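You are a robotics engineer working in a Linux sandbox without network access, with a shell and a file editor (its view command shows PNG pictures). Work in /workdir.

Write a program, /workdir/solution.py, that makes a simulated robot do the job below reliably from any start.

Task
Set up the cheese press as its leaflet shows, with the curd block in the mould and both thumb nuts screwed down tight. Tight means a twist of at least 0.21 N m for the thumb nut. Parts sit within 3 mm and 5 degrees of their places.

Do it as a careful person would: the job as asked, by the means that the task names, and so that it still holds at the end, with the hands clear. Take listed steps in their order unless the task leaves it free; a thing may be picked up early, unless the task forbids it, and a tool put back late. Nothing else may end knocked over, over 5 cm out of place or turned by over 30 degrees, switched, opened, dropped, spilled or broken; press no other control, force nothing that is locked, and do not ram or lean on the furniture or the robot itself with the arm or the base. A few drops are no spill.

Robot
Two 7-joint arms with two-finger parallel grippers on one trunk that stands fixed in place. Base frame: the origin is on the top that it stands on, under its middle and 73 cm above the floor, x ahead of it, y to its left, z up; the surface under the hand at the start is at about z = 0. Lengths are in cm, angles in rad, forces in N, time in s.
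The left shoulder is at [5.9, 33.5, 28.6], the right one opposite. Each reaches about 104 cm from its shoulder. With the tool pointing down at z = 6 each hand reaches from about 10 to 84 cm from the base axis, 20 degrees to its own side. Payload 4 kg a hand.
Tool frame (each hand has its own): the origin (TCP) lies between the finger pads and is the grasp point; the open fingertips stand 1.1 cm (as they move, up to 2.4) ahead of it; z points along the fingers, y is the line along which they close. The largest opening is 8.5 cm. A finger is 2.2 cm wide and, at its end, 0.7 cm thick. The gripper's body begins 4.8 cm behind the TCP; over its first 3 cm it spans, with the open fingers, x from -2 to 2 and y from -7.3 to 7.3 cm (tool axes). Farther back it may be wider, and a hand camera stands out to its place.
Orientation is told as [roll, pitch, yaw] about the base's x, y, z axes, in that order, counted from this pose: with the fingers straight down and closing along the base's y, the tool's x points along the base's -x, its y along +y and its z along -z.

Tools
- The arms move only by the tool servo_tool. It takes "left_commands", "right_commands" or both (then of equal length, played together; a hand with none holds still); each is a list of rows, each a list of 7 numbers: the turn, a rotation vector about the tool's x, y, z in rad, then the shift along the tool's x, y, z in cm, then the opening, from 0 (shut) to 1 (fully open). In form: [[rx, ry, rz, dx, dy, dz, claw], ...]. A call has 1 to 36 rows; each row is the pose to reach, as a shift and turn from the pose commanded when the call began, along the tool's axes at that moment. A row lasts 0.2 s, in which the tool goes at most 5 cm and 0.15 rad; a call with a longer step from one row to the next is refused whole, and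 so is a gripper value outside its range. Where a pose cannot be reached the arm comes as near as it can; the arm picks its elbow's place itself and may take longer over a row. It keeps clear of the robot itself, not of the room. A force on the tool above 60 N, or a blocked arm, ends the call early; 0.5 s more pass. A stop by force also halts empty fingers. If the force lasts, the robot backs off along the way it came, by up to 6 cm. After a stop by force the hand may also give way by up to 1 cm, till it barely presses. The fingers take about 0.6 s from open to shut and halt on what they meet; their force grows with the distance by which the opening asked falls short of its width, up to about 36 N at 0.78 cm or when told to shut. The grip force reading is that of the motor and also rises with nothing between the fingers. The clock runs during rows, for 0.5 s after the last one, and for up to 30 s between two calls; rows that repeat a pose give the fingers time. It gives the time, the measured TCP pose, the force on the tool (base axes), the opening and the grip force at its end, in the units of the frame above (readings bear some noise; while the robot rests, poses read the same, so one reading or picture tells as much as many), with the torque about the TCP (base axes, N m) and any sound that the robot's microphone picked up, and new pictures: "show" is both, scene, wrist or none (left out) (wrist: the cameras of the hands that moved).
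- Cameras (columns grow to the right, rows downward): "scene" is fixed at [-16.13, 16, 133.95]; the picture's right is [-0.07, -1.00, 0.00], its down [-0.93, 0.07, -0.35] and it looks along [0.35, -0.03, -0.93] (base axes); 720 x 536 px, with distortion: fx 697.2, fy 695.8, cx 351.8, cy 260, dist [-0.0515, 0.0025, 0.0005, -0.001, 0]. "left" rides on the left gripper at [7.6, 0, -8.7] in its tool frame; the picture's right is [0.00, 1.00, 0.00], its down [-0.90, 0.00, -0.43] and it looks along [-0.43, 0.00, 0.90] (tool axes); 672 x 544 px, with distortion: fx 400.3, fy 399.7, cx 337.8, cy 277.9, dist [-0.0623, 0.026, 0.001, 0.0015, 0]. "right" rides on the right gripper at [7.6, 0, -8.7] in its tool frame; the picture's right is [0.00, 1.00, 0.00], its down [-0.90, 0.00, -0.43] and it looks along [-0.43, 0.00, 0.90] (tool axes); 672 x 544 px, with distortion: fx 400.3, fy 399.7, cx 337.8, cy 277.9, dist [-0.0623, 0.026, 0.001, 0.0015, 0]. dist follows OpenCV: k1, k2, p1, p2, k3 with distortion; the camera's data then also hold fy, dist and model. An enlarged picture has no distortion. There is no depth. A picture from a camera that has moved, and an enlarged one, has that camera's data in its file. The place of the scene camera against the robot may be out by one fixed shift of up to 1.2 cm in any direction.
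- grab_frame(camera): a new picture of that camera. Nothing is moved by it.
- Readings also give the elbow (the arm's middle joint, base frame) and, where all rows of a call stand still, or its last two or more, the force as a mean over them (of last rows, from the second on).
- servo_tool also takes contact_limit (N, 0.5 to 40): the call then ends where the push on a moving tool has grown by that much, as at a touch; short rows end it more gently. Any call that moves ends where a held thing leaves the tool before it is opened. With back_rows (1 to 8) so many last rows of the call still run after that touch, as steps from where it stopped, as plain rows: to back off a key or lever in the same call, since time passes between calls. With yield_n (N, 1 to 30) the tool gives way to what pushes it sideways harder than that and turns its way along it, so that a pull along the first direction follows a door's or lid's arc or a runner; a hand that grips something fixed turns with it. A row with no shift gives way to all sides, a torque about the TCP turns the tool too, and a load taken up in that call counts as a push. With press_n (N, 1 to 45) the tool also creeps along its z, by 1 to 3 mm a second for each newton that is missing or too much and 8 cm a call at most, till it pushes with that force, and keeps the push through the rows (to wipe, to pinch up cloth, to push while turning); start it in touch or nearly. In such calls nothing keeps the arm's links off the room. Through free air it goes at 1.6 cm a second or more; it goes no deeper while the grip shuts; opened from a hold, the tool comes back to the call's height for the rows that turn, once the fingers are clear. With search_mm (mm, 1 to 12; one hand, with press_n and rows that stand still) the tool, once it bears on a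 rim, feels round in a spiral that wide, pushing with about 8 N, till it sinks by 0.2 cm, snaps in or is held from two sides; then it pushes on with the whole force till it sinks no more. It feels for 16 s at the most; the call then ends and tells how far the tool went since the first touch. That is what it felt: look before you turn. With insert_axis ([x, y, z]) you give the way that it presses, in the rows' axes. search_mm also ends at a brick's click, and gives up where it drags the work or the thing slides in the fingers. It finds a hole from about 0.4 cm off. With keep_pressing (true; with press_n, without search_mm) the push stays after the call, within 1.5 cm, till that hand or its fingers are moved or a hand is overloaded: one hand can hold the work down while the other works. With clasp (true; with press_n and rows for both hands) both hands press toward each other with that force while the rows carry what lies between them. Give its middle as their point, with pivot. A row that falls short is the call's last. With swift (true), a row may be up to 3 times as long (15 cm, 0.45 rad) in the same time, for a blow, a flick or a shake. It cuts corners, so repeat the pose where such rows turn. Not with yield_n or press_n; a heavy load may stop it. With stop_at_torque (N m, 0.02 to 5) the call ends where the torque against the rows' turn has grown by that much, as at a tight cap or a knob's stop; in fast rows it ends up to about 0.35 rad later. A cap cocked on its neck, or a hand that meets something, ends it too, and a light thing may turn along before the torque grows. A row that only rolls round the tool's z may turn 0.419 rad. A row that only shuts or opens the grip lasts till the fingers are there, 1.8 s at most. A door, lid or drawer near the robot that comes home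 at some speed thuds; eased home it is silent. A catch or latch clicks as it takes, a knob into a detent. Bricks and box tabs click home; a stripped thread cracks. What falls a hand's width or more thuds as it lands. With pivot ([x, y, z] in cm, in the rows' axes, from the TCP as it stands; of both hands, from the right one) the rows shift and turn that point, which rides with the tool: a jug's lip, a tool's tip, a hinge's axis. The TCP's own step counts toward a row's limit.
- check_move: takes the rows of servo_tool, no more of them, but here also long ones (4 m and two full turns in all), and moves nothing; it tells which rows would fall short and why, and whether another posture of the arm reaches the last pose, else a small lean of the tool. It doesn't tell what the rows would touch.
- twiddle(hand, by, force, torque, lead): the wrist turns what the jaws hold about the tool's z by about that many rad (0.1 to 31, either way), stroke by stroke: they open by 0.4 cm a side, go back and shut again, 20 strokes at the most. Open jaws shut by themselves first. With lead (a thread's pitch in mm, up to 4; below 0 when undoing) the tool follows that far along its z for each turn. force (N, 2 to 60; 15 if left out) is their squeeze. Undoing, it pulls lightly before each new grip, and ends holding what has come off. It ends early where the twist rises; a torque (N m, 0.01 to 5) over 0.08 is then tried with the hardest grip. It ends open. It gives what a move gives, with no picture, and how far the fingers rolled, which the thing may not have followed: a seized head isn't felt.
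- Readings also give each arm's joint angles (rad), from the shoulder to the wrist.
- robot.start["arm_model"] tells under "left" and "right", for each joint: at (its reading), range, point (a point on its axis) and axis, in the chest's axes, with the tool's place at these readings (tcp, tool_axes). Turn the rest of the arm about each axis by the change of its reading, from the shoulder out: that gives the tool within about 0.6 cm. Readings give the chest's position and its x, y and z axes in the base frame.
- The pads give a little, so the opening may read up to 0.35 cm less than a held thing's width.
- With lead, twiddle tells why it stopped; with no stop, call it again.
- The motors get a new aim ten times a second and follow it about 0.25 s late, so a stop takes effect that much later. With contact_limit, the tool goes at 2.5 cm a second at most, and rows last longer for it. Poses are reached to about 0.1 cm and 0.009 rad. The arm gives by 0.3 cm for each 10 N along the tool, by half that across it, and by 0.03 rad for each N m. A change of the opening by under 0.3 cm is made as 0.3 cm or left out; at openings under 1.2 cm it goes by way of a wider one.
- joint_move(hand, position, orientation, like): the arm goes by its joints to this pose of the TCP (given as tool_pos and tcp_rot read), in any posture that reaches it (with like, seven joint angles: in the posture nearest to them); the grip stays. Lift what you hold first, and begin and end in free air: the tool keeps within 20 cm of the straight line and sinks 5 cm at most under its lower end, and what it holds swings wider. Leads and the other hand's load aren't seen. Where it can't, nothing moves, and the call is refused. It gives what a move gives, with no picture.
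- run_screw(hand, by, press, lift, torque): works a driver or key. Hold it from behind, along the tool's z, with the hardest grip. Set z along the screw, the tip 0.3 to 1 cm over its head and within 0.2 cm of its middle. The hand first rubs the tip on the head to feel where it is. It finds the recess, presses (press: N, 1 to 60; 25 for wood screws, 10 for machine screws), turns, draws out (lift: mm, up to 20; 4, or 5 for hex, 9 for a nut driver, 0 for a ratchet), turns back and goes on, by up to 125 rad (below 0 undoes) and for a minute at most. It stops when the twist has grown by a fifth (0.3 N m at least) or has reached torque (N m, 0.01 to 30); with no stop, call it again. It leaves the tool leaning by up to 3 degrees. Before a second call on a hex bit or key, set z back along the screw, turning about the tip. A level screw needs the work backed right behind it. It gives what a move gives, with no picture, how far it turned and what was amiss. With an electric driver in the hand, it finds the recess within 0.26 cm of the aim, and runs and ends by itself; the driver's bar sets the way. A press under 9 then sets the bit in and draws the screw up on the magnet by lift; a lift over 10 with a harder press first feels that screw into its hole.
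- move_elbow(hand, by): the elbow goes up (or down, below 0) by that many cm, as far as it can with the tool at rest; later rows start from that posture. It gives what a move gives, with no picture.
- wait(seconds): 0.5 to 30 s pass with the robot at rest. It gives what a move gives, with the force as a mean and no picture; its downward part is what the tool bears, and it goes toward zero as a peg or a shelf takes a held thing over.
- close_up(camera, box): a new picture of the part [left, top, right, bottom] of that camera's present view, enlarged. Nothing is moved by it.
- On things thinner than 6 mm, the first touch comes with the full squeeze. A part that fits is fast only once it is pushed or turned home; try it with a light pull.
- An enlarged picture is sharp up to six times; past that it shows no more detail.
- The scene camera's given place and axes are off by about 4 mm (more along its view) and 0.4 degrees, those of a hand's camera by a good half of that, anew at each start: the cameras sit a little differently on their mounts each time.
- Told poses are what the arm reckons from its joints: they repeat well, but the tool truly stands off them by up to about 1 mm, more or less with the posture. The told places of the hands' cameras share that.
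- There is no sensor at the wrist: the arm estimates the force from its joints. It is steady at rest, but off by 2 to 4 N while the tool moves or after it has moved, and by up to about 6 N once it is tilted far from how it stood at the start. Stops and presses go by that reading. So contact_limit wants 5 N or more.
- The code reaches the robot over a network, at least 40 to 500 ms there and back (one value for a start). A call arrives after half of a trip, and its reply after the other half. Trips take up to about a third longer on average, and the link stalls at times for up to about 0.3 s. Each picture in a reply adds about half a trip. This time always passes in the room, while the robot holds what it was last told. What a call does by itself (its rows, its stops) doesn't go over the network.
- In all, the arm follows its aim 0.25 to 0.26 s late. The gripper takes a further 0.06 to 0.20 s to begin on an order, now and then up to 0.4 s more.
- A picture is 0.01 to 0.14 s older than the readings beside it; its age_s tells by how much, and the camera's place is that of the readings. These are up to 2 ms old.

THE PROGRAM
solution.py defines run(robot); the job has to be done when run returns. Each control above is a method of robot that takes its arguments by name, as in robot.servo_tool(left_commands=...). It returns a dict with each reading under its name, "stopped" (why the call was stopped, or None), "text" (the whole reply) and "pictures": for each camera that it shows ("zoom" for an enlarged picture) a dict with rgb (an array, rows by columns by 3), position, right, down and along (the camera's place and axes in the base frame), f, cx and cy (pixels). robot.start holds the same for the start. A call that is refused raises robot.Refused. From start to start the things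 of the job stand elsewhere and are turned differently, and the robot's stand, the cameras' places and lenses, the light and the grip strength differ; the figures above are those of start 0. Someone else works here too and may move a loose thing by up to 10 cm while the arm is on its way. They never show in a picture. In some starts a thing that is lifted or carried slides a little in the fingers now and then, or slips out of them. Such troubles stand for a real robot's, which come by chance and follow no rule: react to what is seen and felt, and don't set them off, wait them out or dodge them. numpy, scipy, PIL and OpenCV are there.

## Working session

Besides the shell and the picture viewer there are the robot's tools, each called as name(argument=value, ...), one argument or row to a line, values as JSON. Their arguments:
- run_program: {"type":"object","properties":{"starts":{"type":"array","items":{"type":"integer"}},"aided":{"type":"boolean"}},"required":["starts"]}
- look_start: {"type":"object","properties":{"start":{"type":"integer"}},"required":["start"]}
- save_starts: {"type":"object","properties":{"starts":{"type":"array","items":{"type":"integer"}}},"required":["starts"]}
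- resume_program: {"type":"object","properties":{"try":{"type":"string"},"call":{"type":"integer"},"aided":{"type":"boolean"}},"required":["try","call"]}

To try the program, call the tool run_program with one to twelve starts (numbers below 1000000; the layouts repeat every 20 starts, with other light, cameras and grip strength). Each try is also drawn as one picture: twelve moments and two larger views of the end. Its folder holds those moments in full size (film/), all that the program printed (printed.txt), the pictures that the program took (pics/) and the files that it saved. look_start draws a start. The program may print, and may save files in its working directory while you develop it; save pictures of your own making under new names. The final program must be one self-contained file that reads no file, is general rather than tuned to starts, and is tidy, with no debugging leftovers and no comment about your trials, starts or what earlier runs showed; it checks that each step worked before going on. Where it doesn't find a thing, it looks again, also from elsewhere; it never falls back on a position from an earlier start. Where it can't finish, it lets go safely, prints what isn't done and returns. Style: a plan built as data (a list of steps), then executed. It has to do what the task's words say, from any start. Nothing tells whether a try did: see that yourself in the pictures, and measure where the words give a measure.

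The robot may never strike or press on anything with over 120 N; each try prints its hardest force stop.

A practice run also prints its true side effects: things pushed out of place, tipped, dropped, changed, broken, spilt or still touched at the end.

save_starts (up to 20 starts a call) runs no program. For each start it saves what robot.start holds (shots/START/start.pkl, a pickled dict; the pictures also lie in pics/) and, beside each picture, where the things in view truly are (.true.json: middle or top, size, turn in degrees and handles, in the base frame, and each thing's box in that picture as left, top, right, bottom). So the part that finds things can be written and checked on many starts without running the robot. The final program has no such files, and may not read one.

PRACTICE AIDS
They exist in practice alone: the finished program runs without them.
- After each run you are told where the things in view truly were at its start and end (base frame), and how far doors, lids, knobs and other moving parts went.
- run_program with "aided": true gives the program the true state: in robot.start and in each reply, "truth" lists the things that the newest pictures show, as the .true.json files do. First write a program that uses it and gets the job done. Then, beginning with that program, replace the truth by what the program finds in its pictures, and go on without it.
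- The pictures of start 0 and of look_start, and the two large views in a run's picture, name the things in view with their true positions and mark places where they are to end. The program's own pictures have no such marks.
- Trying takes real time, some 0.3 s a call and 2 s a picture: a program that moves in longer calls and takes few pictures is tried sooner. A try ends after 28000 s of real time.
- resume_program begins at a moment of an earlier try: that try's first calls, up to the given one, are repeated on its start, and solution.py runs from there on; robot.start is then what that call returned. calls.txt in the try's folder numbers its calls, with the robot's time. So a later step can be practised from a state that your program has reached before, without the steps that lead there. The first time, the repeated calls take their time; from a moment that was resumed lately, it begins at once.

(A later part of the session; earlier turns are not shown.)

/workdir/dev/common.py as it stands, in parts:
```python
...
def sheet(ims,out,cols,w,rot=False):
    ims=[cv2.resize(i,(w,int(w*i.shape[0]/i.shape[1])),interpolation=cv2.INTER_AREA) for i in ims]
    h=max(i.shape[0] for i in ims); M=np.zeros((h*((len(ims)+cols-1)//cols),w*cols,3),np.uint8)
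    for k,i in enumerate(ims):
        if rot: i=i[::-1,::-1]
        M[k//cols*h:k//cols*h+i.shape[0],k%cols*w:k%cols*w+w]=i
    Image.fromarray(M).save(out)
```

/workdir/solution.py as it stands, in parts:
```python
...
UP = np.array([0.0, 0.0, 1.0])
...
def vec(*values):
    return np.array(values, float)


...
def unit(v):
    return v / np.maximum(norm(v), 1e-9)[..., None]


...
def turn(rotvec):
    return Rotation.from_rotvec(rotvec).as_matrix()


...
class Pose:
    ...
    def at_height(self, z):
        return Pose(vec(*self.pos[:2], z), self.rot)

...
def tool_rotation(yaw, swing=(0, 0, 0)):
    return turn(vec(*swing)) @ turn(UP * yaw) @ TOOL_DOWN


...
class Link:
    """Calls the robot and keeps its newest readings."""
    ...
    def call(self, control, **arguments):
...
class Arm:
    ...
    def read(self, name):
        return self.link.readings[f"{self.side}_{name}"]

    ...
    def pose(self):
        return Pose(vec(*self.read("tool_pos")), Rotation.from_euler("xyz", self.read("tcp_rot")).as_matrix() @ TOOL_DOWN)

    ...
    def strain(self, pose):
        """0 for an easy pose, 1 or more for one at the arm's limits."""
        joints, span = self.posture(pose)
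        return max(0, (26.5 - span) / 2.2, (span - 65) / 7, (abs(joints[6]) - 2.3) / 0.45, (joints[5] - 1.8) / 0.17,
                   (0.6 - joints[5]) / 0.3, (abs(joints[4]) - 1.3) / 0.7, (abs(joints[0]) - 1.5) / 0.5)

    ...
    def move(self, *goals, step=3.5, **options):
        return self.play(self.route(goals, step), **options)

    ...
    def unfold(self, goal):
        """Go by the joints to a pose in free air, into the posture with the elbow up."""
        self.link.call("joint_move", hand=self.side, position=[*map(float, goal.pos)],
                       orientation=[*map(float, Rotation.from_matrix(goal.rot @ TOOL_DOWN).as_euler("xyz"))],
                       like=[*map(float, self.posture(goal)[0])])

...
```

View /workdir/dev/m0.png

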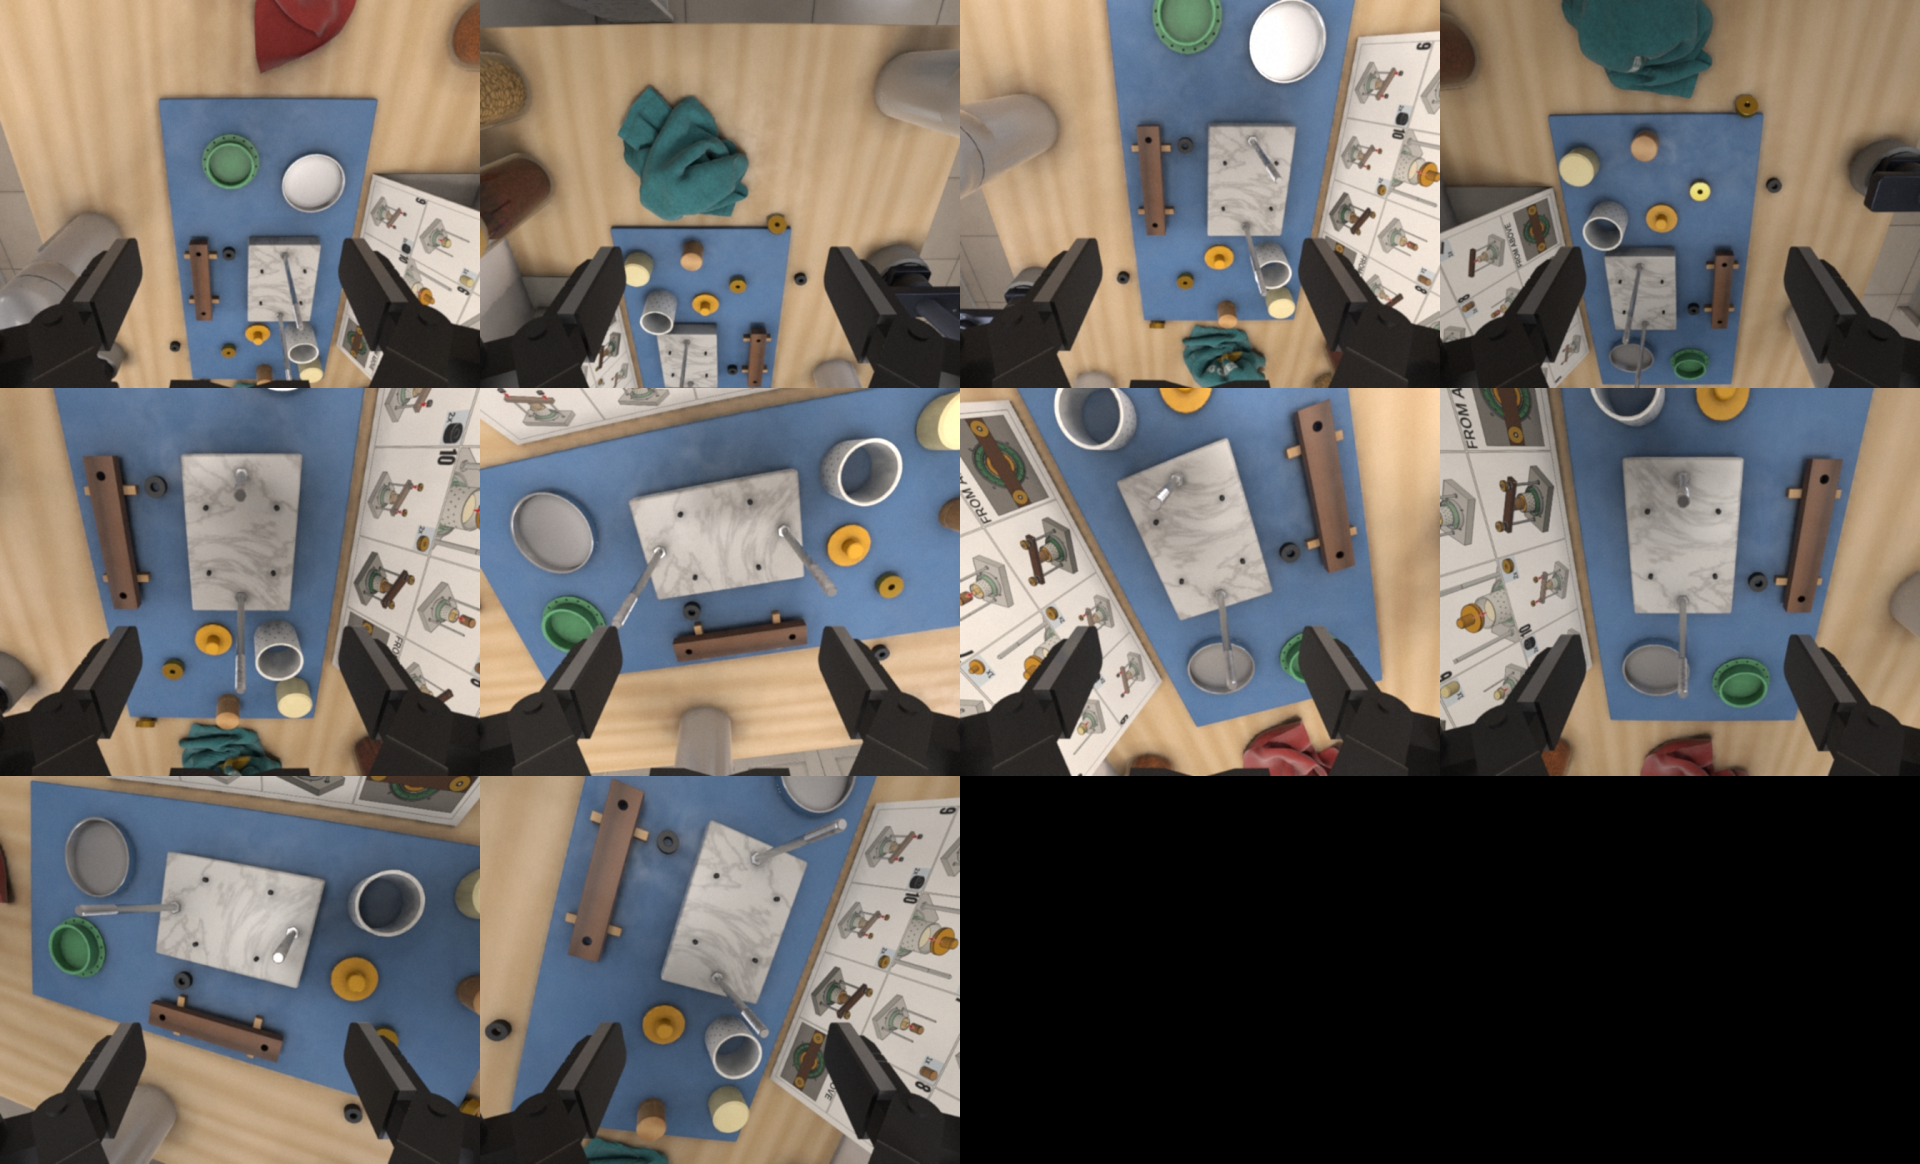

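```bash
cd /workdir; python - <<'E'
import json
d=json.load(open('shots/16/pics/000_right.true.json')); 
for t in d['things'][:3]: print(t)
print([t for t in json.load(open('shots/16/pics/000_scene.true.json'))['things'] if t['name']=='thumb nut'])
E
cat > dev/t_survey.py <<'E'


def run(robot):
    import pickle
    link=Link(robot); arms={s:Arm(link,s) for s in('left','right')}
    log=[]; seen={}
    def snap(a,tag):
        r=link.call('grab_frame',camera=a.side); p=r['pictures'][a.side]
        log.append(dict(tag=tag,side=a.side,pic=p,pos=a.pose.pos,rot=a.pose.rot,w=a.read('grip_width'),truth=r['truth'],joints=a.read('joint angles')))
        for t in r['truth']: seen[(t['name'],tuple(t['centre']))]=t
    P=lambda x,y,z,yaw,sw=(0,0,0): Pose(vec(x,y,z),tool_rotation(np.radians(yaw),sw))
    for a,p in ((arms['left'],P(33,54,36,-90)),(arms['right'],P(33,-28,36,90))):
        a.move(a.pose.at_height(36)); a.unfold(p); a.move(p); snap(a,'survey')
    for a,p in ((arms['left'],P(33,34,36,-90)),(arms['right'],P(33,-8,36,90))):
        a.move(p); snap(a,'survey')
    T=list(seen.values())
    bar=[t for t in T if t['name']=='cross bar'][0]['centre']; B=vec(bar[0]+15,bar[1],0)
    arms['right'].move(P(30,-38,36,90))
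    for a,park in ((arms['left'],P(30,58,36,-90)),(arms['right'],P(30,-38,36,90))):
        for yaw in (-90,170,70):
            yaw=yaw*a.handed; R=tool_rotation(np.radians(yaw))
            p=Pose(B+vec(0,0,27)+R@vec(2,0,0),R)
            if a.strain(p)>1:
                d=unit(vec(*(B-a.shoulder)[:2],0)); p=Pose(p.pos-9*d,turn(np.cross(d,UP)*0.3)@R)
            a.move(p); snap(a,'calib')
        if a.side=='right':
            for t in T:
                if t['tilt']>5 and t['name'] in('thumb nut','curd block','pressing block'):
                    c=vec(*t['centre']); ps=[P(c[0],c[1],c[2]+13,y) for y in (180,-90,90,135,-135)]
                    ps=[p for p in ps if a.strain(p)<1][:2]
                    for p in ps:
                        a.move(a.pose.at_height(26),p.at_height(26),p); snap(a,'hover '+t['name'])
                    a.move(a.pose.at_height(28))
        a.move(park)
    pickle.dump(log,open('survey.pkl','wb'))
E
cat src/[abcdf]_*.py dev/t_survey.py > solution.py
```

```text
{'name': 'whey dish', 'centre': [44.5, 44.0, 1.9], 'size': [10.0, 10.0, 1.8], 'yaw': -90.0, 'tilt': 0, 'foot_top_z': [1.0, 2.8]}
{'name': 'draining stand', 'centre': [31.3, 47.2, 2.2], 'size': [9.1, 9.1, 2.4], 'yaw': 172.0, 'tilt': 0, 'foot_top_z': [1.0, 3.4]}
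{'name': 'cheese mould', 'centre': [45.5, 8.5, 3.8], 'size': [6.2, 6.2, 5.6], 'yaw': -90.0, 'tilt': 0, 'foot_top_z': [1.0, 6.6], 'box': [420, 227, 498, 307]}
[{'name': 'thumb nut', 'centre': [30.1, 3.1, 1.8], 'size': [3.2, 3.2, 1.5], 'yaw': -138.0, 'tilt': 0, 'foot_top_z': [1.0, 2.5], 'box': [407, 355, 429, 377]}, {'name': 'thumb nut', 'centre': [23.6, -9.9, 1.2], 'size': [3.2, 3.2, 1.5], 'yaw': -46.0, 'tilt': 40, 'foot_top_z': [-0.8, 3.2], 'box': [425, 446, 450, 472]}]
```

run_program(
  starts=[20,21,22,23,24,25,26,27,28,29],
  aided=true,
)

```text
start 20: the program crashed; ended at 77 s after 31 calls; force stops 0; side effects: none; picture: runs/013_start20/film.png
truly, at the start (base frame, cm): whey dish middle [46.8, 36.3, 1.9], turned 77.0 degrees; draining stand middle [25.3, 31.6, 2.2], turned 148.0 degrees; cheese mould middle [45.5, -1.5, 3.8], turned -90.0 degrees; curd block middle [40.2, -13.9, 3.0], turned -169.0 degrees; mould lid middle [36.5, -1.5, 2.4], turned -90.0 degrees; pressing block middle [57.5, -15.8, 1.9], turned -104.0 degrees; cross bar middle [25.5, 14.0, 3.0], turned -90.0 degrees; spacer collar middle [13.6, -1.1, 0.6], turned 30.0 degrees; spacer collar middle [29.5, -6.5, 1.6], turned -90.0 degrees; thumb nut middle [17.3, -6.8, 0.8], turned 125.0 degrees; thumb nut middle [18.9, -13.8, 0.8], turned 45.0 degrees; lid middle [66.5, -28.0, 16.7], turned -90.0 degrees; teal t-shirt middle [38.8, -31.1, 3.2], its own corners (two of the hem, then the upper outer ends) [[30.9, -31.5, 0.1], [38.1, -30.7, 0.1], [43.7, -40.9, 0.1], [33.3, -23.4, 0.1]], the middle of its top edge [47.2, -33.3, 0.5], 20% lying open; cheese press base middle [40.5, 14.0, 10.3], turned -90.0 degrees; glass storage jar middle [66.5, -28.0, 8.2],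 turned -90.0 degrees; blue work board middle [37.0, 14.0, 1.1], turned -90.0 degrees
truly, at the end (base frame, cm): whey dish middle [46.8, 36.3, 1.9], turned 77.0 degrees; draining stand middle [25.3, 31.6, 2.2], turned 148.0 degrees; cheese mould middle [45.5, -1.5, 3.8], turned -90.0 degrees; curd block middle [40.2, -13.9, 3.0], turned -169.0 degrees; mould lid middle [36.5, -1.5, 2.4], turned -90.0 degrees; pressing block middle [57.5, -15.8, 1.9], turned -104.0 degrees; cross bar middle [25.5, 14.0, 3.0], turned -90.0 degrees; spacer collar middle [13.6, -1.1, 0.6], turned 30.0 degrees; spacer collar middle [29.5, -6.5, 1.6], turned -90.0 degrees; thumb nut middle [17.3, -6.8, 0.8], turned 125.0 degrees; thumb nut middle [18.9, -13.8, 0.8], turned 45.0 degrees; lid middle [66.5, -28.0, 16.7], turned -90.0 degrees; glass storage jar middle [66.5, -28.0, 8.2], turned -90.0 degrees; lid middle [66.5, -43.0, 16.7], turned -90.0 degrees; teal t-shirt middle [38.8, -31.1, 3.2], its own corners (two of the hem, then the upper outer ends) [[30.9, -31.5, 0.1], [38.1, -30.7, 0.1], [43.7, -40.9, 0.1], [33.3, -23.4, 0.1]], the middle of its top edge [47.2, -33.3, 0.5], 20% lying open; red napkin middle [36.5, 64.8, 1.7], its own corners [[34.4, 75.2, 0.1], [27.2, 63.5, 0.5], [35.6, 50.4, 2.6], [46.7, 70.4, 0.1]], 35% lying open
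Traceback (most recent call last):
  File "solution.py", line 553, in run
    if t['tilt']>5 and t['name'] in('thumb nut','curd block','pressing block'):
       ~^^^^^^^^
KeyError: 'tilt'

start 21: the program crashed; ended at 74 s after 31 calls; force stops 0; side effects: none; picture: runs/013_start21/film.png
truly, at the start (base frame, cm): whey dish middle [36.2, 45.7, 1.9], turned -80.0 degrees; draining stand middle [22.6, 44.5, 2.2], turned 66.0 degrees; cheese mould middle [47.9, 7.9, 3.8], turned -56.0 degrees; curd block middle [42.4, -2.8, 3.0], turned -170.0 degrees; mould lid middle [36.5, 8.5, 2.4], turned -90.0 degrees; pressing block middle [34.2, -5.6, 3.0], turned 6.0 degrees; cross bar middle [25.5, 24.0, 3.0], turned -90.0 degrees; spacer collar middle [30.2, 35.3, 1.6], turned -77.0 degrees; spacer collar middle [29.5, 3.5, 1.6], turned -90.0 degrees; thumb nut middle [20.9, 3.3, 1.8], turned -40.0 degrees; thumb nut middle [19.5, -7.3, 0.9], turned 107.0 degrees; lid middle [66.5, 66.0, 16.7], turned -90.0 degrees; teal t-shirt middle [38.8, -21.0, 3.2], its own corners (two of the hem, then the upper outer ends) [[30.9, -21.5, 0.1], [38.1, -20.7, 0.1], [43.7, -30.9, 0.1], [33.3, -13.4, 0.1]], the middle of its top edge [47.2, -23.3, 0.5], 20% lying open; cheese press base middle [40.5, 24.0, 10.3], turned -90.0 degrees; blue work board middle [37.0, 24.0, 1.1], turned -90.0 degrees; lid middle [66.5, -18.0, 16.7], turned -90.0 degrees
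truly, at the end (base frame, cm): whey dish middle [36.2, 45.7, 1.9], turned -80.0 degrees; draining stand middle [22.6, 44.5, 2.2], turned 66.0 degrees; cheese mould middle [47.9, 7.9, 3.8], turned -56.0 degrees; curd block middle [42.4, -2.8, 3.0], turned -170.0 degrees; mould lid middle [36.5, 8.5, 2.4], turned -90.0 degrees; pressing block middle [34.2, -5.6, 3.0], turned 6.0 degrees; cross bar middle [25.5, 24.0, 3.0], turned -90.0 degrees; spacer collar middle [30.2, 35.3, 1.6], turned -77.0 degrees; spacer collar middle [29.5, 3.5, 1.6], turned -90.0 degrees; thumb nut middle [20.9, 3.3, 1.8], turned -40.0 degrees; thumb nut middle [19.5, -7.3, 0.9], turned 107.0 degrees; teal t-shirt middle [38.8, -21.0, 3.2], its own corners (two of the hem, then the upper outer ends) [[30.9, -21.5, 0.1], [38.1, -20.7, 0.1], [43.7, -30.9, 0.1], [33.3, -13.4, 0.1]], the middle of its top edge [47.2, -23.3, 0.5], 20% lying open; red napkin middle [36.5, 74.8, 1.7], its own corners [[34.4, 85.2, 0.1], [27.1, 73.6, 0.5], [35.6, 60.4, 2.6], [46.7, 80.4, 0.1]], 35% lying open; lid middle [66.5, 66.0, 16.7], turned -90.0 degrees
Traceback (most recent call last):
  File "solution.py", line 553, in run
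    if t['tilt']>5 and t['name'] in('thumb nut','curd block','pressing block'):
       ~^^^^^^^^
KeyError: 'tilt'

start 22: the program crashed; ended at 62 s after 26 calls; force stops 0; side effects: none; picture: runs/013_start22/film.png
truly, at the start (base frame, cm): whey dish middle [45.6, 36.3, 1.9], turned 5.0 degrees; draining stand middle [25.4, 32.4, 2.2], turned 150.0 degrees; cheese mould middle [49.6, -0.6, 3.8], turned -164.0 degrees; curd block middle [44.0, -15.9, 3.0], turned 88.0 degrees; mould lid middle [36.5, -1.5, 2.4], turned -90.0 degrees; pressing block middle [32.8, -11.9, 3.0], turned 116.0 degrees; cross bar middle [25.5, 14.0, 3.0], turned -90.0 degrees; spacer collar middle [12.3, 1.6, 0.6], turned -116.0 degrees; spacer collar middle [30.7, -6.9, 1.6], turned 178.0 degrees; thumb nut middle [24.2, -6.0, 1.8], turned -90.0 degrees; thumb nut middle [15.1, -12.6, 0.8], turned 159.0 degrees; cheese press base middle [40.5, 14.0, 10.3], turned -90.0 degrees; cheese press leaflet middle [64.5, 14.0, 13.3], turned -90.0 degrees; lid middle [66.5, 56.0, 16.7], turned -90.0 degrees; blue work board middle [37.0, 14.0, 1.1], turned -90.0 degrees; teal t-shirt middle [38.8, -31.0, 3.2], its own corners (two of the hem, then the upper outer ends) [[30.9, -31.5, 0.1], [38.1, -30.7, 0.1], [43.7, -40.9, 0.1], [33.3, -23.4, 0.1]], the middle of its top edge [47.2, -33.3, 0.5], 20% lying open
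truly, at the end (base frame, cm): whey dish middle [45.6, 36.3, 1.9], turned 5.0 degrees; draining stand middle [25.4, 32.4, 2.2], turned 150.0 degrees; cheese mould middle [49.6, -0.6, 3.8], turned -164.0 degrees; curd block middle [44.0, -15.9, 3.0], turned 88.0 degrees; mould lid middle [36.5, -1.5, 2.4], turned -90.0 degrees; pressing block middle [32.8, -11.9, 3.0], turned 116.0 degrees; cross bar middle [25.5, 14.0, 3.0], turned -90.0 degrees; spacer collar middle [12.3, 1.6, 0.6], turned -116.0 degrees; spacer collar middle [30.7, -6.9, 1.6], turned 178.0 degrees; thumb nut middle [24.2, -6.0, 1.8], turned -90.0 degrees; thumb nut middle [15.1, -12.6, 0.8], turned 159.0 degrees; cheese press base middle [40.5, 14.0, 10.3], turned -90.0 degrees; blue work board middle [37.0, 14.0, 1.1], turned -90.0 degrees; cheese press leaflet middle [64.5, 14.0, 13.3], turned -90.0 degrees; red napkin middle [36.5, 64.8, 1.7], its own corners [[34.4, 75.2, 0.1], [27.1, 63.6, 0.5], [35.6, 50.4, 2.6], [46.7, 70.4, 0.1]], 35% lying open; lid middle [66.5, 56.0, 16.7], turned -90.0 degrees
Traceback (most recent call last):
  File "solution.py", line 553, in run
    if t['tilt']>5 and t['name'] in('thumb nut','curd block','pressing block'):
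       ~^^^^^^^^
KeyError: 'tilt'

start 23: the program crashed; ended at 66 s after 26 calls; force stops 0; side effects: none; picture: runs/013_start23/film.png
truly, at the start (base frame, cm): whey dish middle [44.5, 34.0, 1.9], turned -90.0 degrees; draining stand middle [27.5, 34.8, 2.2], turned -7.0 degrees; cheese mould middle [48.9, -2.6, 3.8], turned -27.0 degrees; curd block middle [36.1, -14.0, 3.0], turned 166.0 degrees; mould lid middle [37.4, -4.7, 2.4], turned 8.0 degrees; pressing block middle [53.2, -14.9, 3.0], turned -166.0 degrees; cross bar middle [25.5, 14.0, 3.0], turned -90.0 degrees; spacer collar middle [14.2, 5.8, 0.6], turned -81.0 degrees; spacer collar middle [13.1, -6.6, 0.6], turned -115.0 degrees; thumb nut middle [25.0, -7.4, 1.8], turned 94.0 degrees; thumb nut middle [17.3, -20.1, 0.8], turned -107.0 degrees; cheese press base middle [40.5, 14.0, 10.3], turned -90.0 degrees; blue work board middle [37.0, 14.0, 1.1], turned -90.0 degrees; cheese press leaflet middle [64.5, 14.0, 13.3], turned -90.0 degrees; teal t-shirt middle [38.8, -31.0, 3.2], its own corners (two of the hem, then the upper outer ends) [[30.9, -31.5, 0.1], [38.1, -30.7, 0.1], [43.7, -40.9, 0.1], [33.3, -23.4, 0.1]], the middle of its top edge [47.2, -33.3, 0.5], 20% lying open; lid middle [66.5, -28.0, 16.7], turned -90.0 degrees
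truly, at the end (base frame, cm): whey dish middle [44.5, 34.0, 1.9], turned -90.0 degrees; draining stand middle [27.5, 34.8, 2.2], turned -7.0 degrees; cheese mould middle [48.9, -2.6, 3.8], turned -27.0 degrees; curd block middle [36.1, -14.0, 3.0], turned 166.0 degrees; mould lid middle [37.4, -4.7, 2.4], turned 8.0 degrees; pressing block middle [53.2, -14.9, 3.0], turned -166.0 degrees; cross bar middle [25.5, 14.0, 3.0], turned -90.0 degrees; spacer collar middle [14.2, 5.8, 0.6], turned -81.0 degrees; spacer collar middle [13.1, -6.6, 0.6], turned -115.0 degrees; thumb nut middle [25.0, -7.4, 1.8], turned 94.0 degrees; thumb nut middle [17.3, -20.1, 0.8], turned -107.0 degrees; cheese press base middle [40.5, 14.0, 10.3], turned -90.0 degrees; blue work board middle [37.0, 14.0, 1.1], turned -90.0 degrees; cheese press leaflet middle [64.5, 14.0, 13.3], turned -90.0 degrees; red napkin middle [36.5, 64.8, 1.7], its own corners [[34.4, 75.2, 0.1], [27.1, 63.6, 0.5], [35.6, 50.4, 2.6], [46.7, 70.4, 0.1]], 35% lying open; lid middle [66.5, 56.0, 16.7], turned -90.0 degrees
Traceback (most recent call last):
  File "solution.py", line 553, in run
    if t['tilt']>5 and t['name'] in('thumb nut','curd block','pressing block'):
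       ~^^^^^^^^
KeyError: 'tilt'

start 24: the program crashed; ended at 74 s after 31 calls; force stops 0; side effects: none; picture: runs/013_start24/film.png
truly, at the start (base frame, cm): whey dish middle [39.5, 29.0, 1.9], turned -90.0 degrees; draining stand middle [23.1, 34.8, 2.2], turned 168.0 degrees; cheese mould middle [42.3, -9.5, 3.8], turned -147.0 degrees; curd block middle [39.1, -18.2, 3.0], turned -166.0 degrees; mould lid middle [31.5, -6.5, 2.4], turned -90.0 degrees; pressing block middle [29.6, -14.3, 3.0], turned 104.0 degrees; cross bar middle [20.5, 9.0, 3.0], turned -90.0 degrees; spacer collar middle [25.1, -8.8, 1.6], turned 171.0 degrees; spacer collar middle [19.1, -10.7, 1.6], turned -57.0 degrees; thumb nut middle [12.5, -11.7, 0.8], turned 102.0 degrees; thumb nut middle [14.7, -17.2, 1.0], turned 22.0 degrees; cheese press leaflet middle [59.5, 9.0, 13.3], turned -90.0 degrees; cheese press base middle [35.5, 9.0, 10.3], turned -90.0 degrees; lid middle [61.5, -33.0, 16.7], turned -90.0 degrees; lid middle [61.5, 51.0, 16.7], turned -90.0 degrees; blue work board middle [32.0, 9.0, 1.1], turned -90.0 degrees
truly, at the end (base frame, cm): whey dish middle [39.5, 29.0, 1.9], turned -90.0 degrees; draining stand middle [23.1, 34.8, 2.2], turned 168.0 degrees; cheese mould middle [42.3, -9.5, 3.8], turned -147.0 degrees; curd block middle [39.1, -18.2, 3.0], turned -166.0 degrees; mould lid middle [31.5, -6.5, 2.4], turned -90.0 degrees; pressing block middle [29.6, -14.3, 3.0], turned 104.0 degrees; cross bar middle [20.5, 9.0, 3.0], turned -90.0 degrees; spacer collar middle [25.1, -8.8, 1.6], turned 171.0 degrees; spacer collar middle [19.1, -10.7, 1.6], turned -57.0 degrees; thumb nut middle [12.5, -11.7, 0.8], turned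 102.0 degrees; thumb nut middle [14.7, -17.2, 1.0], turned 22.0 degrees; red napkin middle [31.5, 59.8, 1.7], its own corners [[29.4, 70.2, 0.1], [22.2, 58.5, 0.5], [30.6, 45.4, 2.6], [41.7, 65.4, 0.1]], 35% lying open; teal t-shirt middle [33.8, -36.1, 3.2], its own corners (two of the hem, then the upper outer ends) [[25.9, -36.5, 0.1], [33.1, -35.7, 0.1], [38.7, -45.9, 0.1], [28.3, -28.4, 0.1]], the middle of its top edge [42.2, -38.3, 0.5], 20% lying open; blue work board middle [32.0, 9.0, 1.1], turned -90.0 degrees; cheese press base middle [35.5, 9.0, 10.3], turned -90.0 degrees; glass storage jar middle [61.5, 51.0, 8.2], turned -90.0 degrees
Traceback (most recent call last):
  File "solution.py", line 553, in run
    if t['tilt']>5 and t['name'] in('thumb nut','curd block','pressing block'):
       ~^^^^^^^^
KeyError: 'tilt'

start 25: the program crashed; ended at 79 s after 32 calls; force stops 0; side effects: none; picture: runs/013_start25/film.png
truly, at the start (base frame, cm): whey dish middle [39.5, 29.0, 1.9], turned -90.0 degrees; draining stand middle [21.9, 31.0, 2.2], turned -90.0 degrees; cheese mould middle [40.5, -6.5, 3.8], turned -90.0 degrees; curd block middle [36.2, -17.6, 3.0], turned 123.0 degrees; mould lid middle [31.5, -6.5, 2.4], turned -90.0 degrees; pressing block middle [52.6, -15.6, 1.9], turned 95.0 degrees; cross bar middle [20.5, 9.0, 3.0], turned -90.0 degrees; spacer collar middle [22.6, -6.1, 1.6], turned 162.0 degrees; spacer collar middle [24.5, -11.5, 1.6], turned -90.0 degrees; thumb nut middle [11.8, -11.3, 0.8], turned 7.0 degrees; thumb nut middle [14.2, -21.1, 0.9], turned -6.0 degrees; lid middle [61.5, -33.0, 16.7], turned -90.0 degrees; cheese press leaflet middle [59.5, 9.0, 13.3], turned -90.0 degrees;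 cheese press base middle [35.5, 9.0, 10.3], turned -90.0 degrees; blue work board middle [32.0, 9.0, 1.1], turned -90.0 degrees; glass storage jar middle [61.5, -33.0, 8.2], turned -90.0 degrees
truly, at the end (base frame, cm): whey dish middle [39.5, 29.0, 1.9], turned -90.0 degrees; draining stand middle [21.9, 31.0, 2.2], turned -90.0 degrees; cheese mould middle [40.5, -6.5, 3.8], turned -90.0 degrees; curd block middle [36.2, -17.6, 3.0], turned 123.0 degrees; mould lid middle [31.5, -6.5, 2.4], turned -90.0 degrees; pressing block middle [52.6, -15.6, 1.9], turned 95.0 degrees; cross bar middle [20.5, 9.0, 3.0], turned -90.0 degrees; spacer collar middle [22.6, -6.1, 1.6], turned 162.0 degrees; spacer collar middle [24.5, -11.5, 1.6], turned -90.0 degrees; thumb nut middle [11.8, -11.3, 0.8], turned 7.0 degrees; thumb nut middle [14.2, -21.1, 0.9], turned -6.0 degrees; lid middle [61.5, -33.0, 16.7], turned -90.0 degrees; glass storage jar middle [61.5, -33.0, 8.2], turned -90.0 degrees; cheese press leaflet middle [59.5, 9.0, 13.3], turned -90.0 degrees; red napkin middle [31.5, 59.8, 1.7], its own corners [[29.4, 70.2, 0.1], [22.1, 58.6, 0.5], [30.6, 45.4, 2.6], [41.7, 65.4, 0.1]], 35% lying open; lid middle [61.5, -48.0, 16.7], turned -90.0 degrees
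Traceback (most recent call last):
  File "solution.py", line 553, in run
    if t['tilt']>5 and t['name'] in('thumb nut','curd block','pressing block'):
       ~^^^^^^^^
KeyError: 'tilt'

start 26: the program crashed; ended at 56 s after 26 calls; force stops 0; side effects: none; picture: runs/013_start26/film.png
truly, at the start (base frame, cm): whey dish middle [46.7, 41.9, 1.9], turned 1.0 degrees; draining stand middle [29.8, 53.3, 2.2], turned 29.0 degrees; cheese mould middle [44.4, 6.3, 3.8], turned -170.0 degrees; curd block middle [51.2, -4.7, 3.0], turned 17.0 degrees; mould lid middle [36.5, 8.5, 2.4], turned -90.0 degrees; pressing block middle [40.4, -1.5, 3.0], turned 134.0 degrees; cross bar middle [25.5, 24.0, 3.0], turned -90.0 degrees; spacer collar middle [23.8, 10.4, 1.6], turned 25.0 degrees; spacer collar middle [29.5, 3.5, 1.6], turned -90.0 degrees; thumb nut middle [24.2, 4.0, 1.8], turned -90.0 degrees; thumb nut middle [16.7, 2.1, 0.8], turned -138.0 degrees; teal t-shirt middle [38.8, -21.1, 3.2], its own corners (two of the hem, then the upper outer ends) [[30.9, -21.5, 0.1], [38.1, -20.7, 0.1], [43.7, -30.9, 0.1], [33.3, -13.4, 0.1]], the middle of its top edge [47.2, -23.3, 0.5], 20% lying open; lid middle [66.5, 66.0, 16.7], turned -90.0 degrees; cheese press base middle [40.5, 24.0, 10.3], turned -90.0 degrees; lid middle [66.5, -18.0, 16.7], turned -90.0 degrees; blue work board middle [37.0, 24.0, 1.1], turned -90.0 degrees
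truly, at the end (base frame, cm): whey dish middle [46.7, 41.9, 1.9], turned 1.0 degrees; draining stand middle [29.8, 53.3, 2.2], turned 29.0 degrees; cheese mould middle [44.4, 6.3, 3.8], turned -170.0 degrees; curd block middle [51.2, -4.7, 3.0], turned 17.0 degrees; mould lid middle [36.5, 8.5, 2.4], turned -90.0 degrees; pressing block middle [40.4, -1.5, 3.0], turned 134.0 degrees; cross bar middle [25.5, 24.0, 3.0], turned -90.0 degrees; spacer collar middle [23.8, 10.4, 1.6], turned 25.0 degrees; spacer collar middle [29.5, 3.5, 1.6], turned -90.0 degrees; thumb nut middle [24.2, 4.0, 1.8], turned -90.0 degrees; thumb nut middle [16.7, 2.1, 0.8], turned -138.0 degrees; cheese press base middle [40.5, 24.0, 10.3], turned -90.0 degrees; blue work board middle [37.0, 24.0, 1.1], turned -90.0 degrees; cheese press leaflet middle [64.5, 24.0, 13.3], turned -90.0 degrees; red napkin middle [36.5, 74.8, 1.7], its own corners [[34.4, 85.2, 0.1], [27.2, 73.5, 0.5], [35.6, 60.4, 2.6], [46.7, 80.4, 0.1]], 35% lying open; lid middle [66.5, 66.0, 16.7], turned -90.0 degrees
Traceback (most recent call last):
  File "solution.py", line 553, in run
    if t['tilt']>5 and t['name'] in('thumb nut','curd block','pressing block'):
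       ~^^^^^^^^
KeyError: 'tilt'

start 27: the program crashed; ended at 78 s after 31 calls; force stops 0; side effects: none; picture: runs/013_start27/film.png
truly, at the start (base frame, cm): whey dish middle [47.7, 29.6, 1.9], turned -10.0 degrees; draining stand middle [28.5, 33.0, 2.2], turned -108.0 degrees; cheese mould middle [45.5, -6.5, 3.8], turned -90.0 degrees; curd block middle [34.6, -19.6, 3.0], turned -12.0 degrees; mould lid middle [36.5, -6.5, 2.4], turned -90.0 degrees; pressing block middle [56.8, -20.4, 1.9], turned 78.0 degrees; cross bar middle [25.5, 9.0, 3.0], turned -90.0 degrees; spacer collar middle [31.3, -5.5, 1.6], turned -94.0 degrees; spacer collar middle [29.5, -11.5, 1.6], turned -90.0 degrees; thumb nut middle [24.2, -11.0, 1.8], turned -90.0 degrees; thumb nut middle [17.4, -17.9, 0.8], turned -117.0 degrees; lid middle [66.5, -33.0, 16.7], turned -90.0 degrees; cheese press base middle [40.5, 9.0, 10.3], turned -90.0 degrees; teal t-shirt middle [38.8, -36.0, 3.2], its own corners (two of the hem, then the upper outer ends) [[30.9, -36.5, 0.1], [38.1, -35.7, 0.1], [43.7, -45.9, 0.1], [33.3, -28.4, 0.1]], the middle of its top edge [47.2, -38.3, 0.5], 20% lying open; glass storage jar middle [66.5, -33.0, 8.2], turned -90.0 degrees; blue work board middle [37.0, 9.0, 1.1], turned -90.0 degrees
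truly, at the end (base frame, cm): whey dish middle [47.7, 29.6, 1.9], turned -10.0 degrees; draining stand middle [28.5, 33.0, 2.2], turned -108.0 degrees; cheese mould middle [45.5, -6.5, 3.8], turned -90.0 degrees; curd block middle [34.6, -19.6, 3.0], turned -12.0 degrees; mould lid middle [36.5, -6.5, 2.4], turned -90.0 degrees; pressing block middle [56.8, -20.4, 1.9], turned 78.0 degrees; cross bar middle [25.5, 9.0, 3.0], turned -90.0 degrees; spacer collar middle [31.3, -5.5, 1.6], turned -94.0 degrees; spacer collar middle [29.5, -11.5, 1.6], turned -90.0 degrees; thumb nut middle [24.2, -11.0, 1.8], turned -90.0 degrees; thumb nut middle [17.4, -17.9, 0.8], turned -117.0 degrees; lid middle [66.5, -33.0, 16.7], turned -90.0 degrees; glass storage jar middle [66.5, -33.0, 8.2], turned -90.0 degrees; lid middle [66.5, -48.0, 16.7], turned -90.0 degrees; teal t-shirt middle [38.8, -36.0, 3.2], its own corners (two of the hem, then the upper outer ends) [[30.9, -36.5, 0.1], [38.1, -35.7, 0.1], [43.7, -45.9, 0.1], [33.3, -28.4, 0.1]], the middle of its top edge [47.2, -38.3, 0.5], 20% lying open; red napkin middle [36.5, 59.8, 1.7], its own corners [[34.4, 70.2, 0.1], [27.1, 58.6, 0.5], [35.6, 45.4, 2.6], [46.7, 65.4, 0.1]], 35% lying open
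Traceback (most recent call last):
  File "solution.py", line 553, in run
    if t['tilt']>5 and t['name'] in('thumb nut','curd block','pressing block'):
       ~^^^^^^^^
KeyError: 'tilt'

start 28: the program crashed; ended at 64 s after 26 calls; force stops 0; side effects: none; picture: runs/013_start28/film.png
truly, at the start (base frame, cm): whey dish middle [44.5, 34.0, 1.9], turned -90.0 degrees; draining stand middle [22.8, 35.9, 2.2], turned -33.0 degrees; cheese mould middle [48.3, -6.8, 3.8], turned -146.0 degrees; curd block middle [43.4, -16.4, 3.0], turned 116.0 degrees; mould lid middle [37.3, -1.6, 2.4], turned -63.0 degrees; pressing block middle [34.3, -16.1, 3.0], turned -62.0 degrees; cross bar middle [25.5, 14.0, 3.0], turned -90.0 degrees; spacer collar middle [30.1, 10.5, 1.6], turned -130.0 degrees; spacer collar middle [29.5, -6.5, 1.6], turned -90.0 degrees; thumb nut middle [16.1, -5.0, 0.8], turned -2.0 degrees; thumb nut middle [26.9, -12.6, 1.8], turned 30.0 degrees; lid middle [66.5, -28.0, 16.7], turned -90.0 degrees; teal t-shirt middle [38.8, -31.0, 3.2], its own corners (two of the hem, then the upper outer ends) [[30.9, -31.5, 0.1], [38.1, -30.7, 0.1], [43.7, -40.9, 0.1], [33.3, -23.4, 0.1]], the middle of its top edge [47.2, -33.3, 0.5], 20% lying open; cheese press leaflet middle [64.5, 14.0, 13.3], turned -90.0 degrees; cheese press base middle [40.5, 14.0, 10.3], turned -90.0 degrees; glass storage jar middle [66.5, -28.0, 8.2], turned -90.0 degrees
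truly, at the end (base frame, cm): whey dish middle [44.5, 34.0, 1.9], turned -90.0 degrees; draining stand middle [22.8, 35.9, 2.2], turned -33.0 degrees; cheese mould middle [48.3, -6.8, 3.8], turned -146.0 degrees; curd block middle [43.4, -16.4, 3.0], turned 116.0 degrees; mould lid middle [37.3, -1.6, 2.4], turned -63.0 degrees; pressing block middle [34.3, -16.1, 3.0], turned -62.0 degrees; cross bar middle [25.5, 14.0, 3.0], turned -90.0 degrees; spacer collar middle [30.1, 10.5, 1.6], turned -130.0 degrees; spacer collar middle [29.5, -6.5, 1.6], turned -90.0 degrees; thumb nut middle [16.1, -5.0, 0.8], turned -2.0 degrees; thumb nut middle [26.9, -12.6, 1.8], turned 30.0 degrees; cheese press base middle [40.5, 14.0, 10.3], turned -90.0 degrees; blue work board middle [37.0, 14.0, 1.1], turned -90.0 degrees; cheese press leaflet middle [64.5, 14.0, 13.3], turned -90.0 degrees; red napkin middle [36.5, 64.8, 1.7], its own corners [[34.4, 75.2, 0.1], [27.1, 63.6, 0.5], [35.6, 50.4, 2.6], [46.7, 70.4, 0.1]], 35% lying open; lid middle [66.5, 56.0, 16.7], turned -90.0 degrees
Traceback (most recent call last):
  File "solution.py", line 553, in run
    if t['tilt']>5 and t['name'] in('thumb nut','curd block','pressing block'):
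       ~^^^^^^^^
KeyError: 'tilt'

start 29: the program crashed; ended at 58 s after 26 calls; force stops 0; side effects: none; picture: runs/013_start29/film.png
truly, at the start (base frame, cm): whey dish middle [43.0, 43.4, 1.9], turned -173.0 degrees; draining stand middle [30.8, 47.2, 2.2], turned 11.0 degrees; cheese mould middle [49.6, 8.8, 3.8], turned 179.0 degrees; curd block middle [48.3, -0.3, 3.0], turned 34.0 degrees; mould lid middle [37.9, 7.0, 2.4], turned 77.0 degrees; pressing block middle [35.3, -2.9, 3.0], turned -123.0 degrees; cross bar middle [25.5, 24.0, 3.0], turned -90.0 degrees; spacer collar middle [21.5, 9.7, 1.6], turned -123.0 degrees; spacer collar middle [29.5, 3.5, 1.6], turned -90.0 degrees; thumb nut middle [24.2, 4.0, 1.8], turned -90.0 degrees; thumb nut middle [27.2, -7.5, 1.8], turned 178.0 degrees; cheese press leaflet middle [64.5, 24.0, 13.3], turned -90.0 degrees; cheese press base middle [40.5, 24.0, 10.3], turned -90.0 degrees; blue work board middle [37.0, 24.0, 1.1], turned -90.0 degrees; lid middle [66.5, 66.0, 16.7], turned -90.0 degrees; teal t-shirt middle [38.8, -21.1, 3.2], its own corners (two of the hem, then the upper outer ends) [[30.9, -21.5, 0.1], [38.1, -20.7, 0.1], [43.7, -30.9, 0.1], [33.3, -13.4, 0.1]], the middle of its top edge [47.2, -23.3, 0.5], 20% lying open
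truly, at the end (base frame, cm): whey dish middle [43.0, 43.4, 1.9], turned -173.0 degrees; draining stand middle [30.8, 47.2, 2.2], turned 11.0 degrees; cheese mould middle [49.6, 8.8, 3.8], turned 179.0 degrees; curd block middle [48.3, -0.3, 3.0], turned 34.0 degrees; mould lid middle [37.9, 7.0, 2.4], turned 77.0 degrees; pressing block middle [35.3, -2.9, 3.0], turned -123.0 degrees; cross bar middle [25.5, 24.0, 3.0], turned -90.0 degrees; spacer collar middle [21.5, 9.7, 1.6], turned -123.0 degrees; spacer collar middle [29.5, 3.5, 1.6], turned -90.0 degrees; thumb nut middle [24.2, 4.0, 1.8], turned -90.0 degrees; thumb nut middle [27.2, -7.5, 1.8], turned 178.0 degrees; cheese press base middle [40.5, 24.0, 10.3], turned -90.0 degrees; blue work board middle [37.0, 24.0, 1.1], turned -90.0 degrees; cheese press leaflet middle [64.5, 24.0, 13.3], turned -90.0 degrees; red napkin middle [36.5, 74.8, 1.7], its own corners [[34.4, 85.2, 0.1], [27.2, 73.5, 0.5], [35.6, 60.4, 2.6], [46.7, 80.4, 0.1]], 35% lying open
Traceback (most recent call last):
  File "solution.py", line 553, in run
    if t['tilt']>5 and t['name'] in('thumb nut','curd block','pressing block'):
       ~^^^^^^^^
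KeyError: 'tilt'
```

```bash
cd /workdir; ls runs/013_start20/pics | head -30; cat runs/013_start20/pics/$(ls runs/013_start20/pics | grep json | tail -1) | head -c 900; echo; python - <<'E'
import sys; sys.path.insert(0,'dev')
from common import *
ims=[]
for s in range(20,30):
    fs=sorted(glob.glob(f'runs/013_start{s}/pics/*_right.png'))
    fs=[f for f in fs if '000_' not in f]
    ims.append(np.array(Image.open(fs[0]).convert('RGB')))
sheet(ims[:9],'dev/m0.png',3,640)
E
```

```text
000_left.json
000_left.png
000_right.json
000_right.png
000_scene.json
000_scene.png
005_left.json
005_left.png
010_right.json
010_right.png
012_left.json
012_left.png
015_right.json
015_right.png
019_left.json
019_left.png
021_left.json
021_left.png
024_left.json
024_left.png
028_right.json
028_right.png
031_right.json
031_right.png
033_right.json
033_right.png
036_right.json
036_right.png
039_right.json
039_right.png
{"position": [57.51, -8.06, 23.56], "right": [1.0, 0.0002, 0.0018], "down": [-0.0006, -0.9027, 0.4303], "along": [0.0017, -0.4303, -0.9027], "f": 400.3, "cx": 337.8, "cy": 277.9, "fy": 399.7, "dist": [-0.0623, 0.026, 0.001, 0.0015, 0], "model": "radial", "age_s": 0.026}
```

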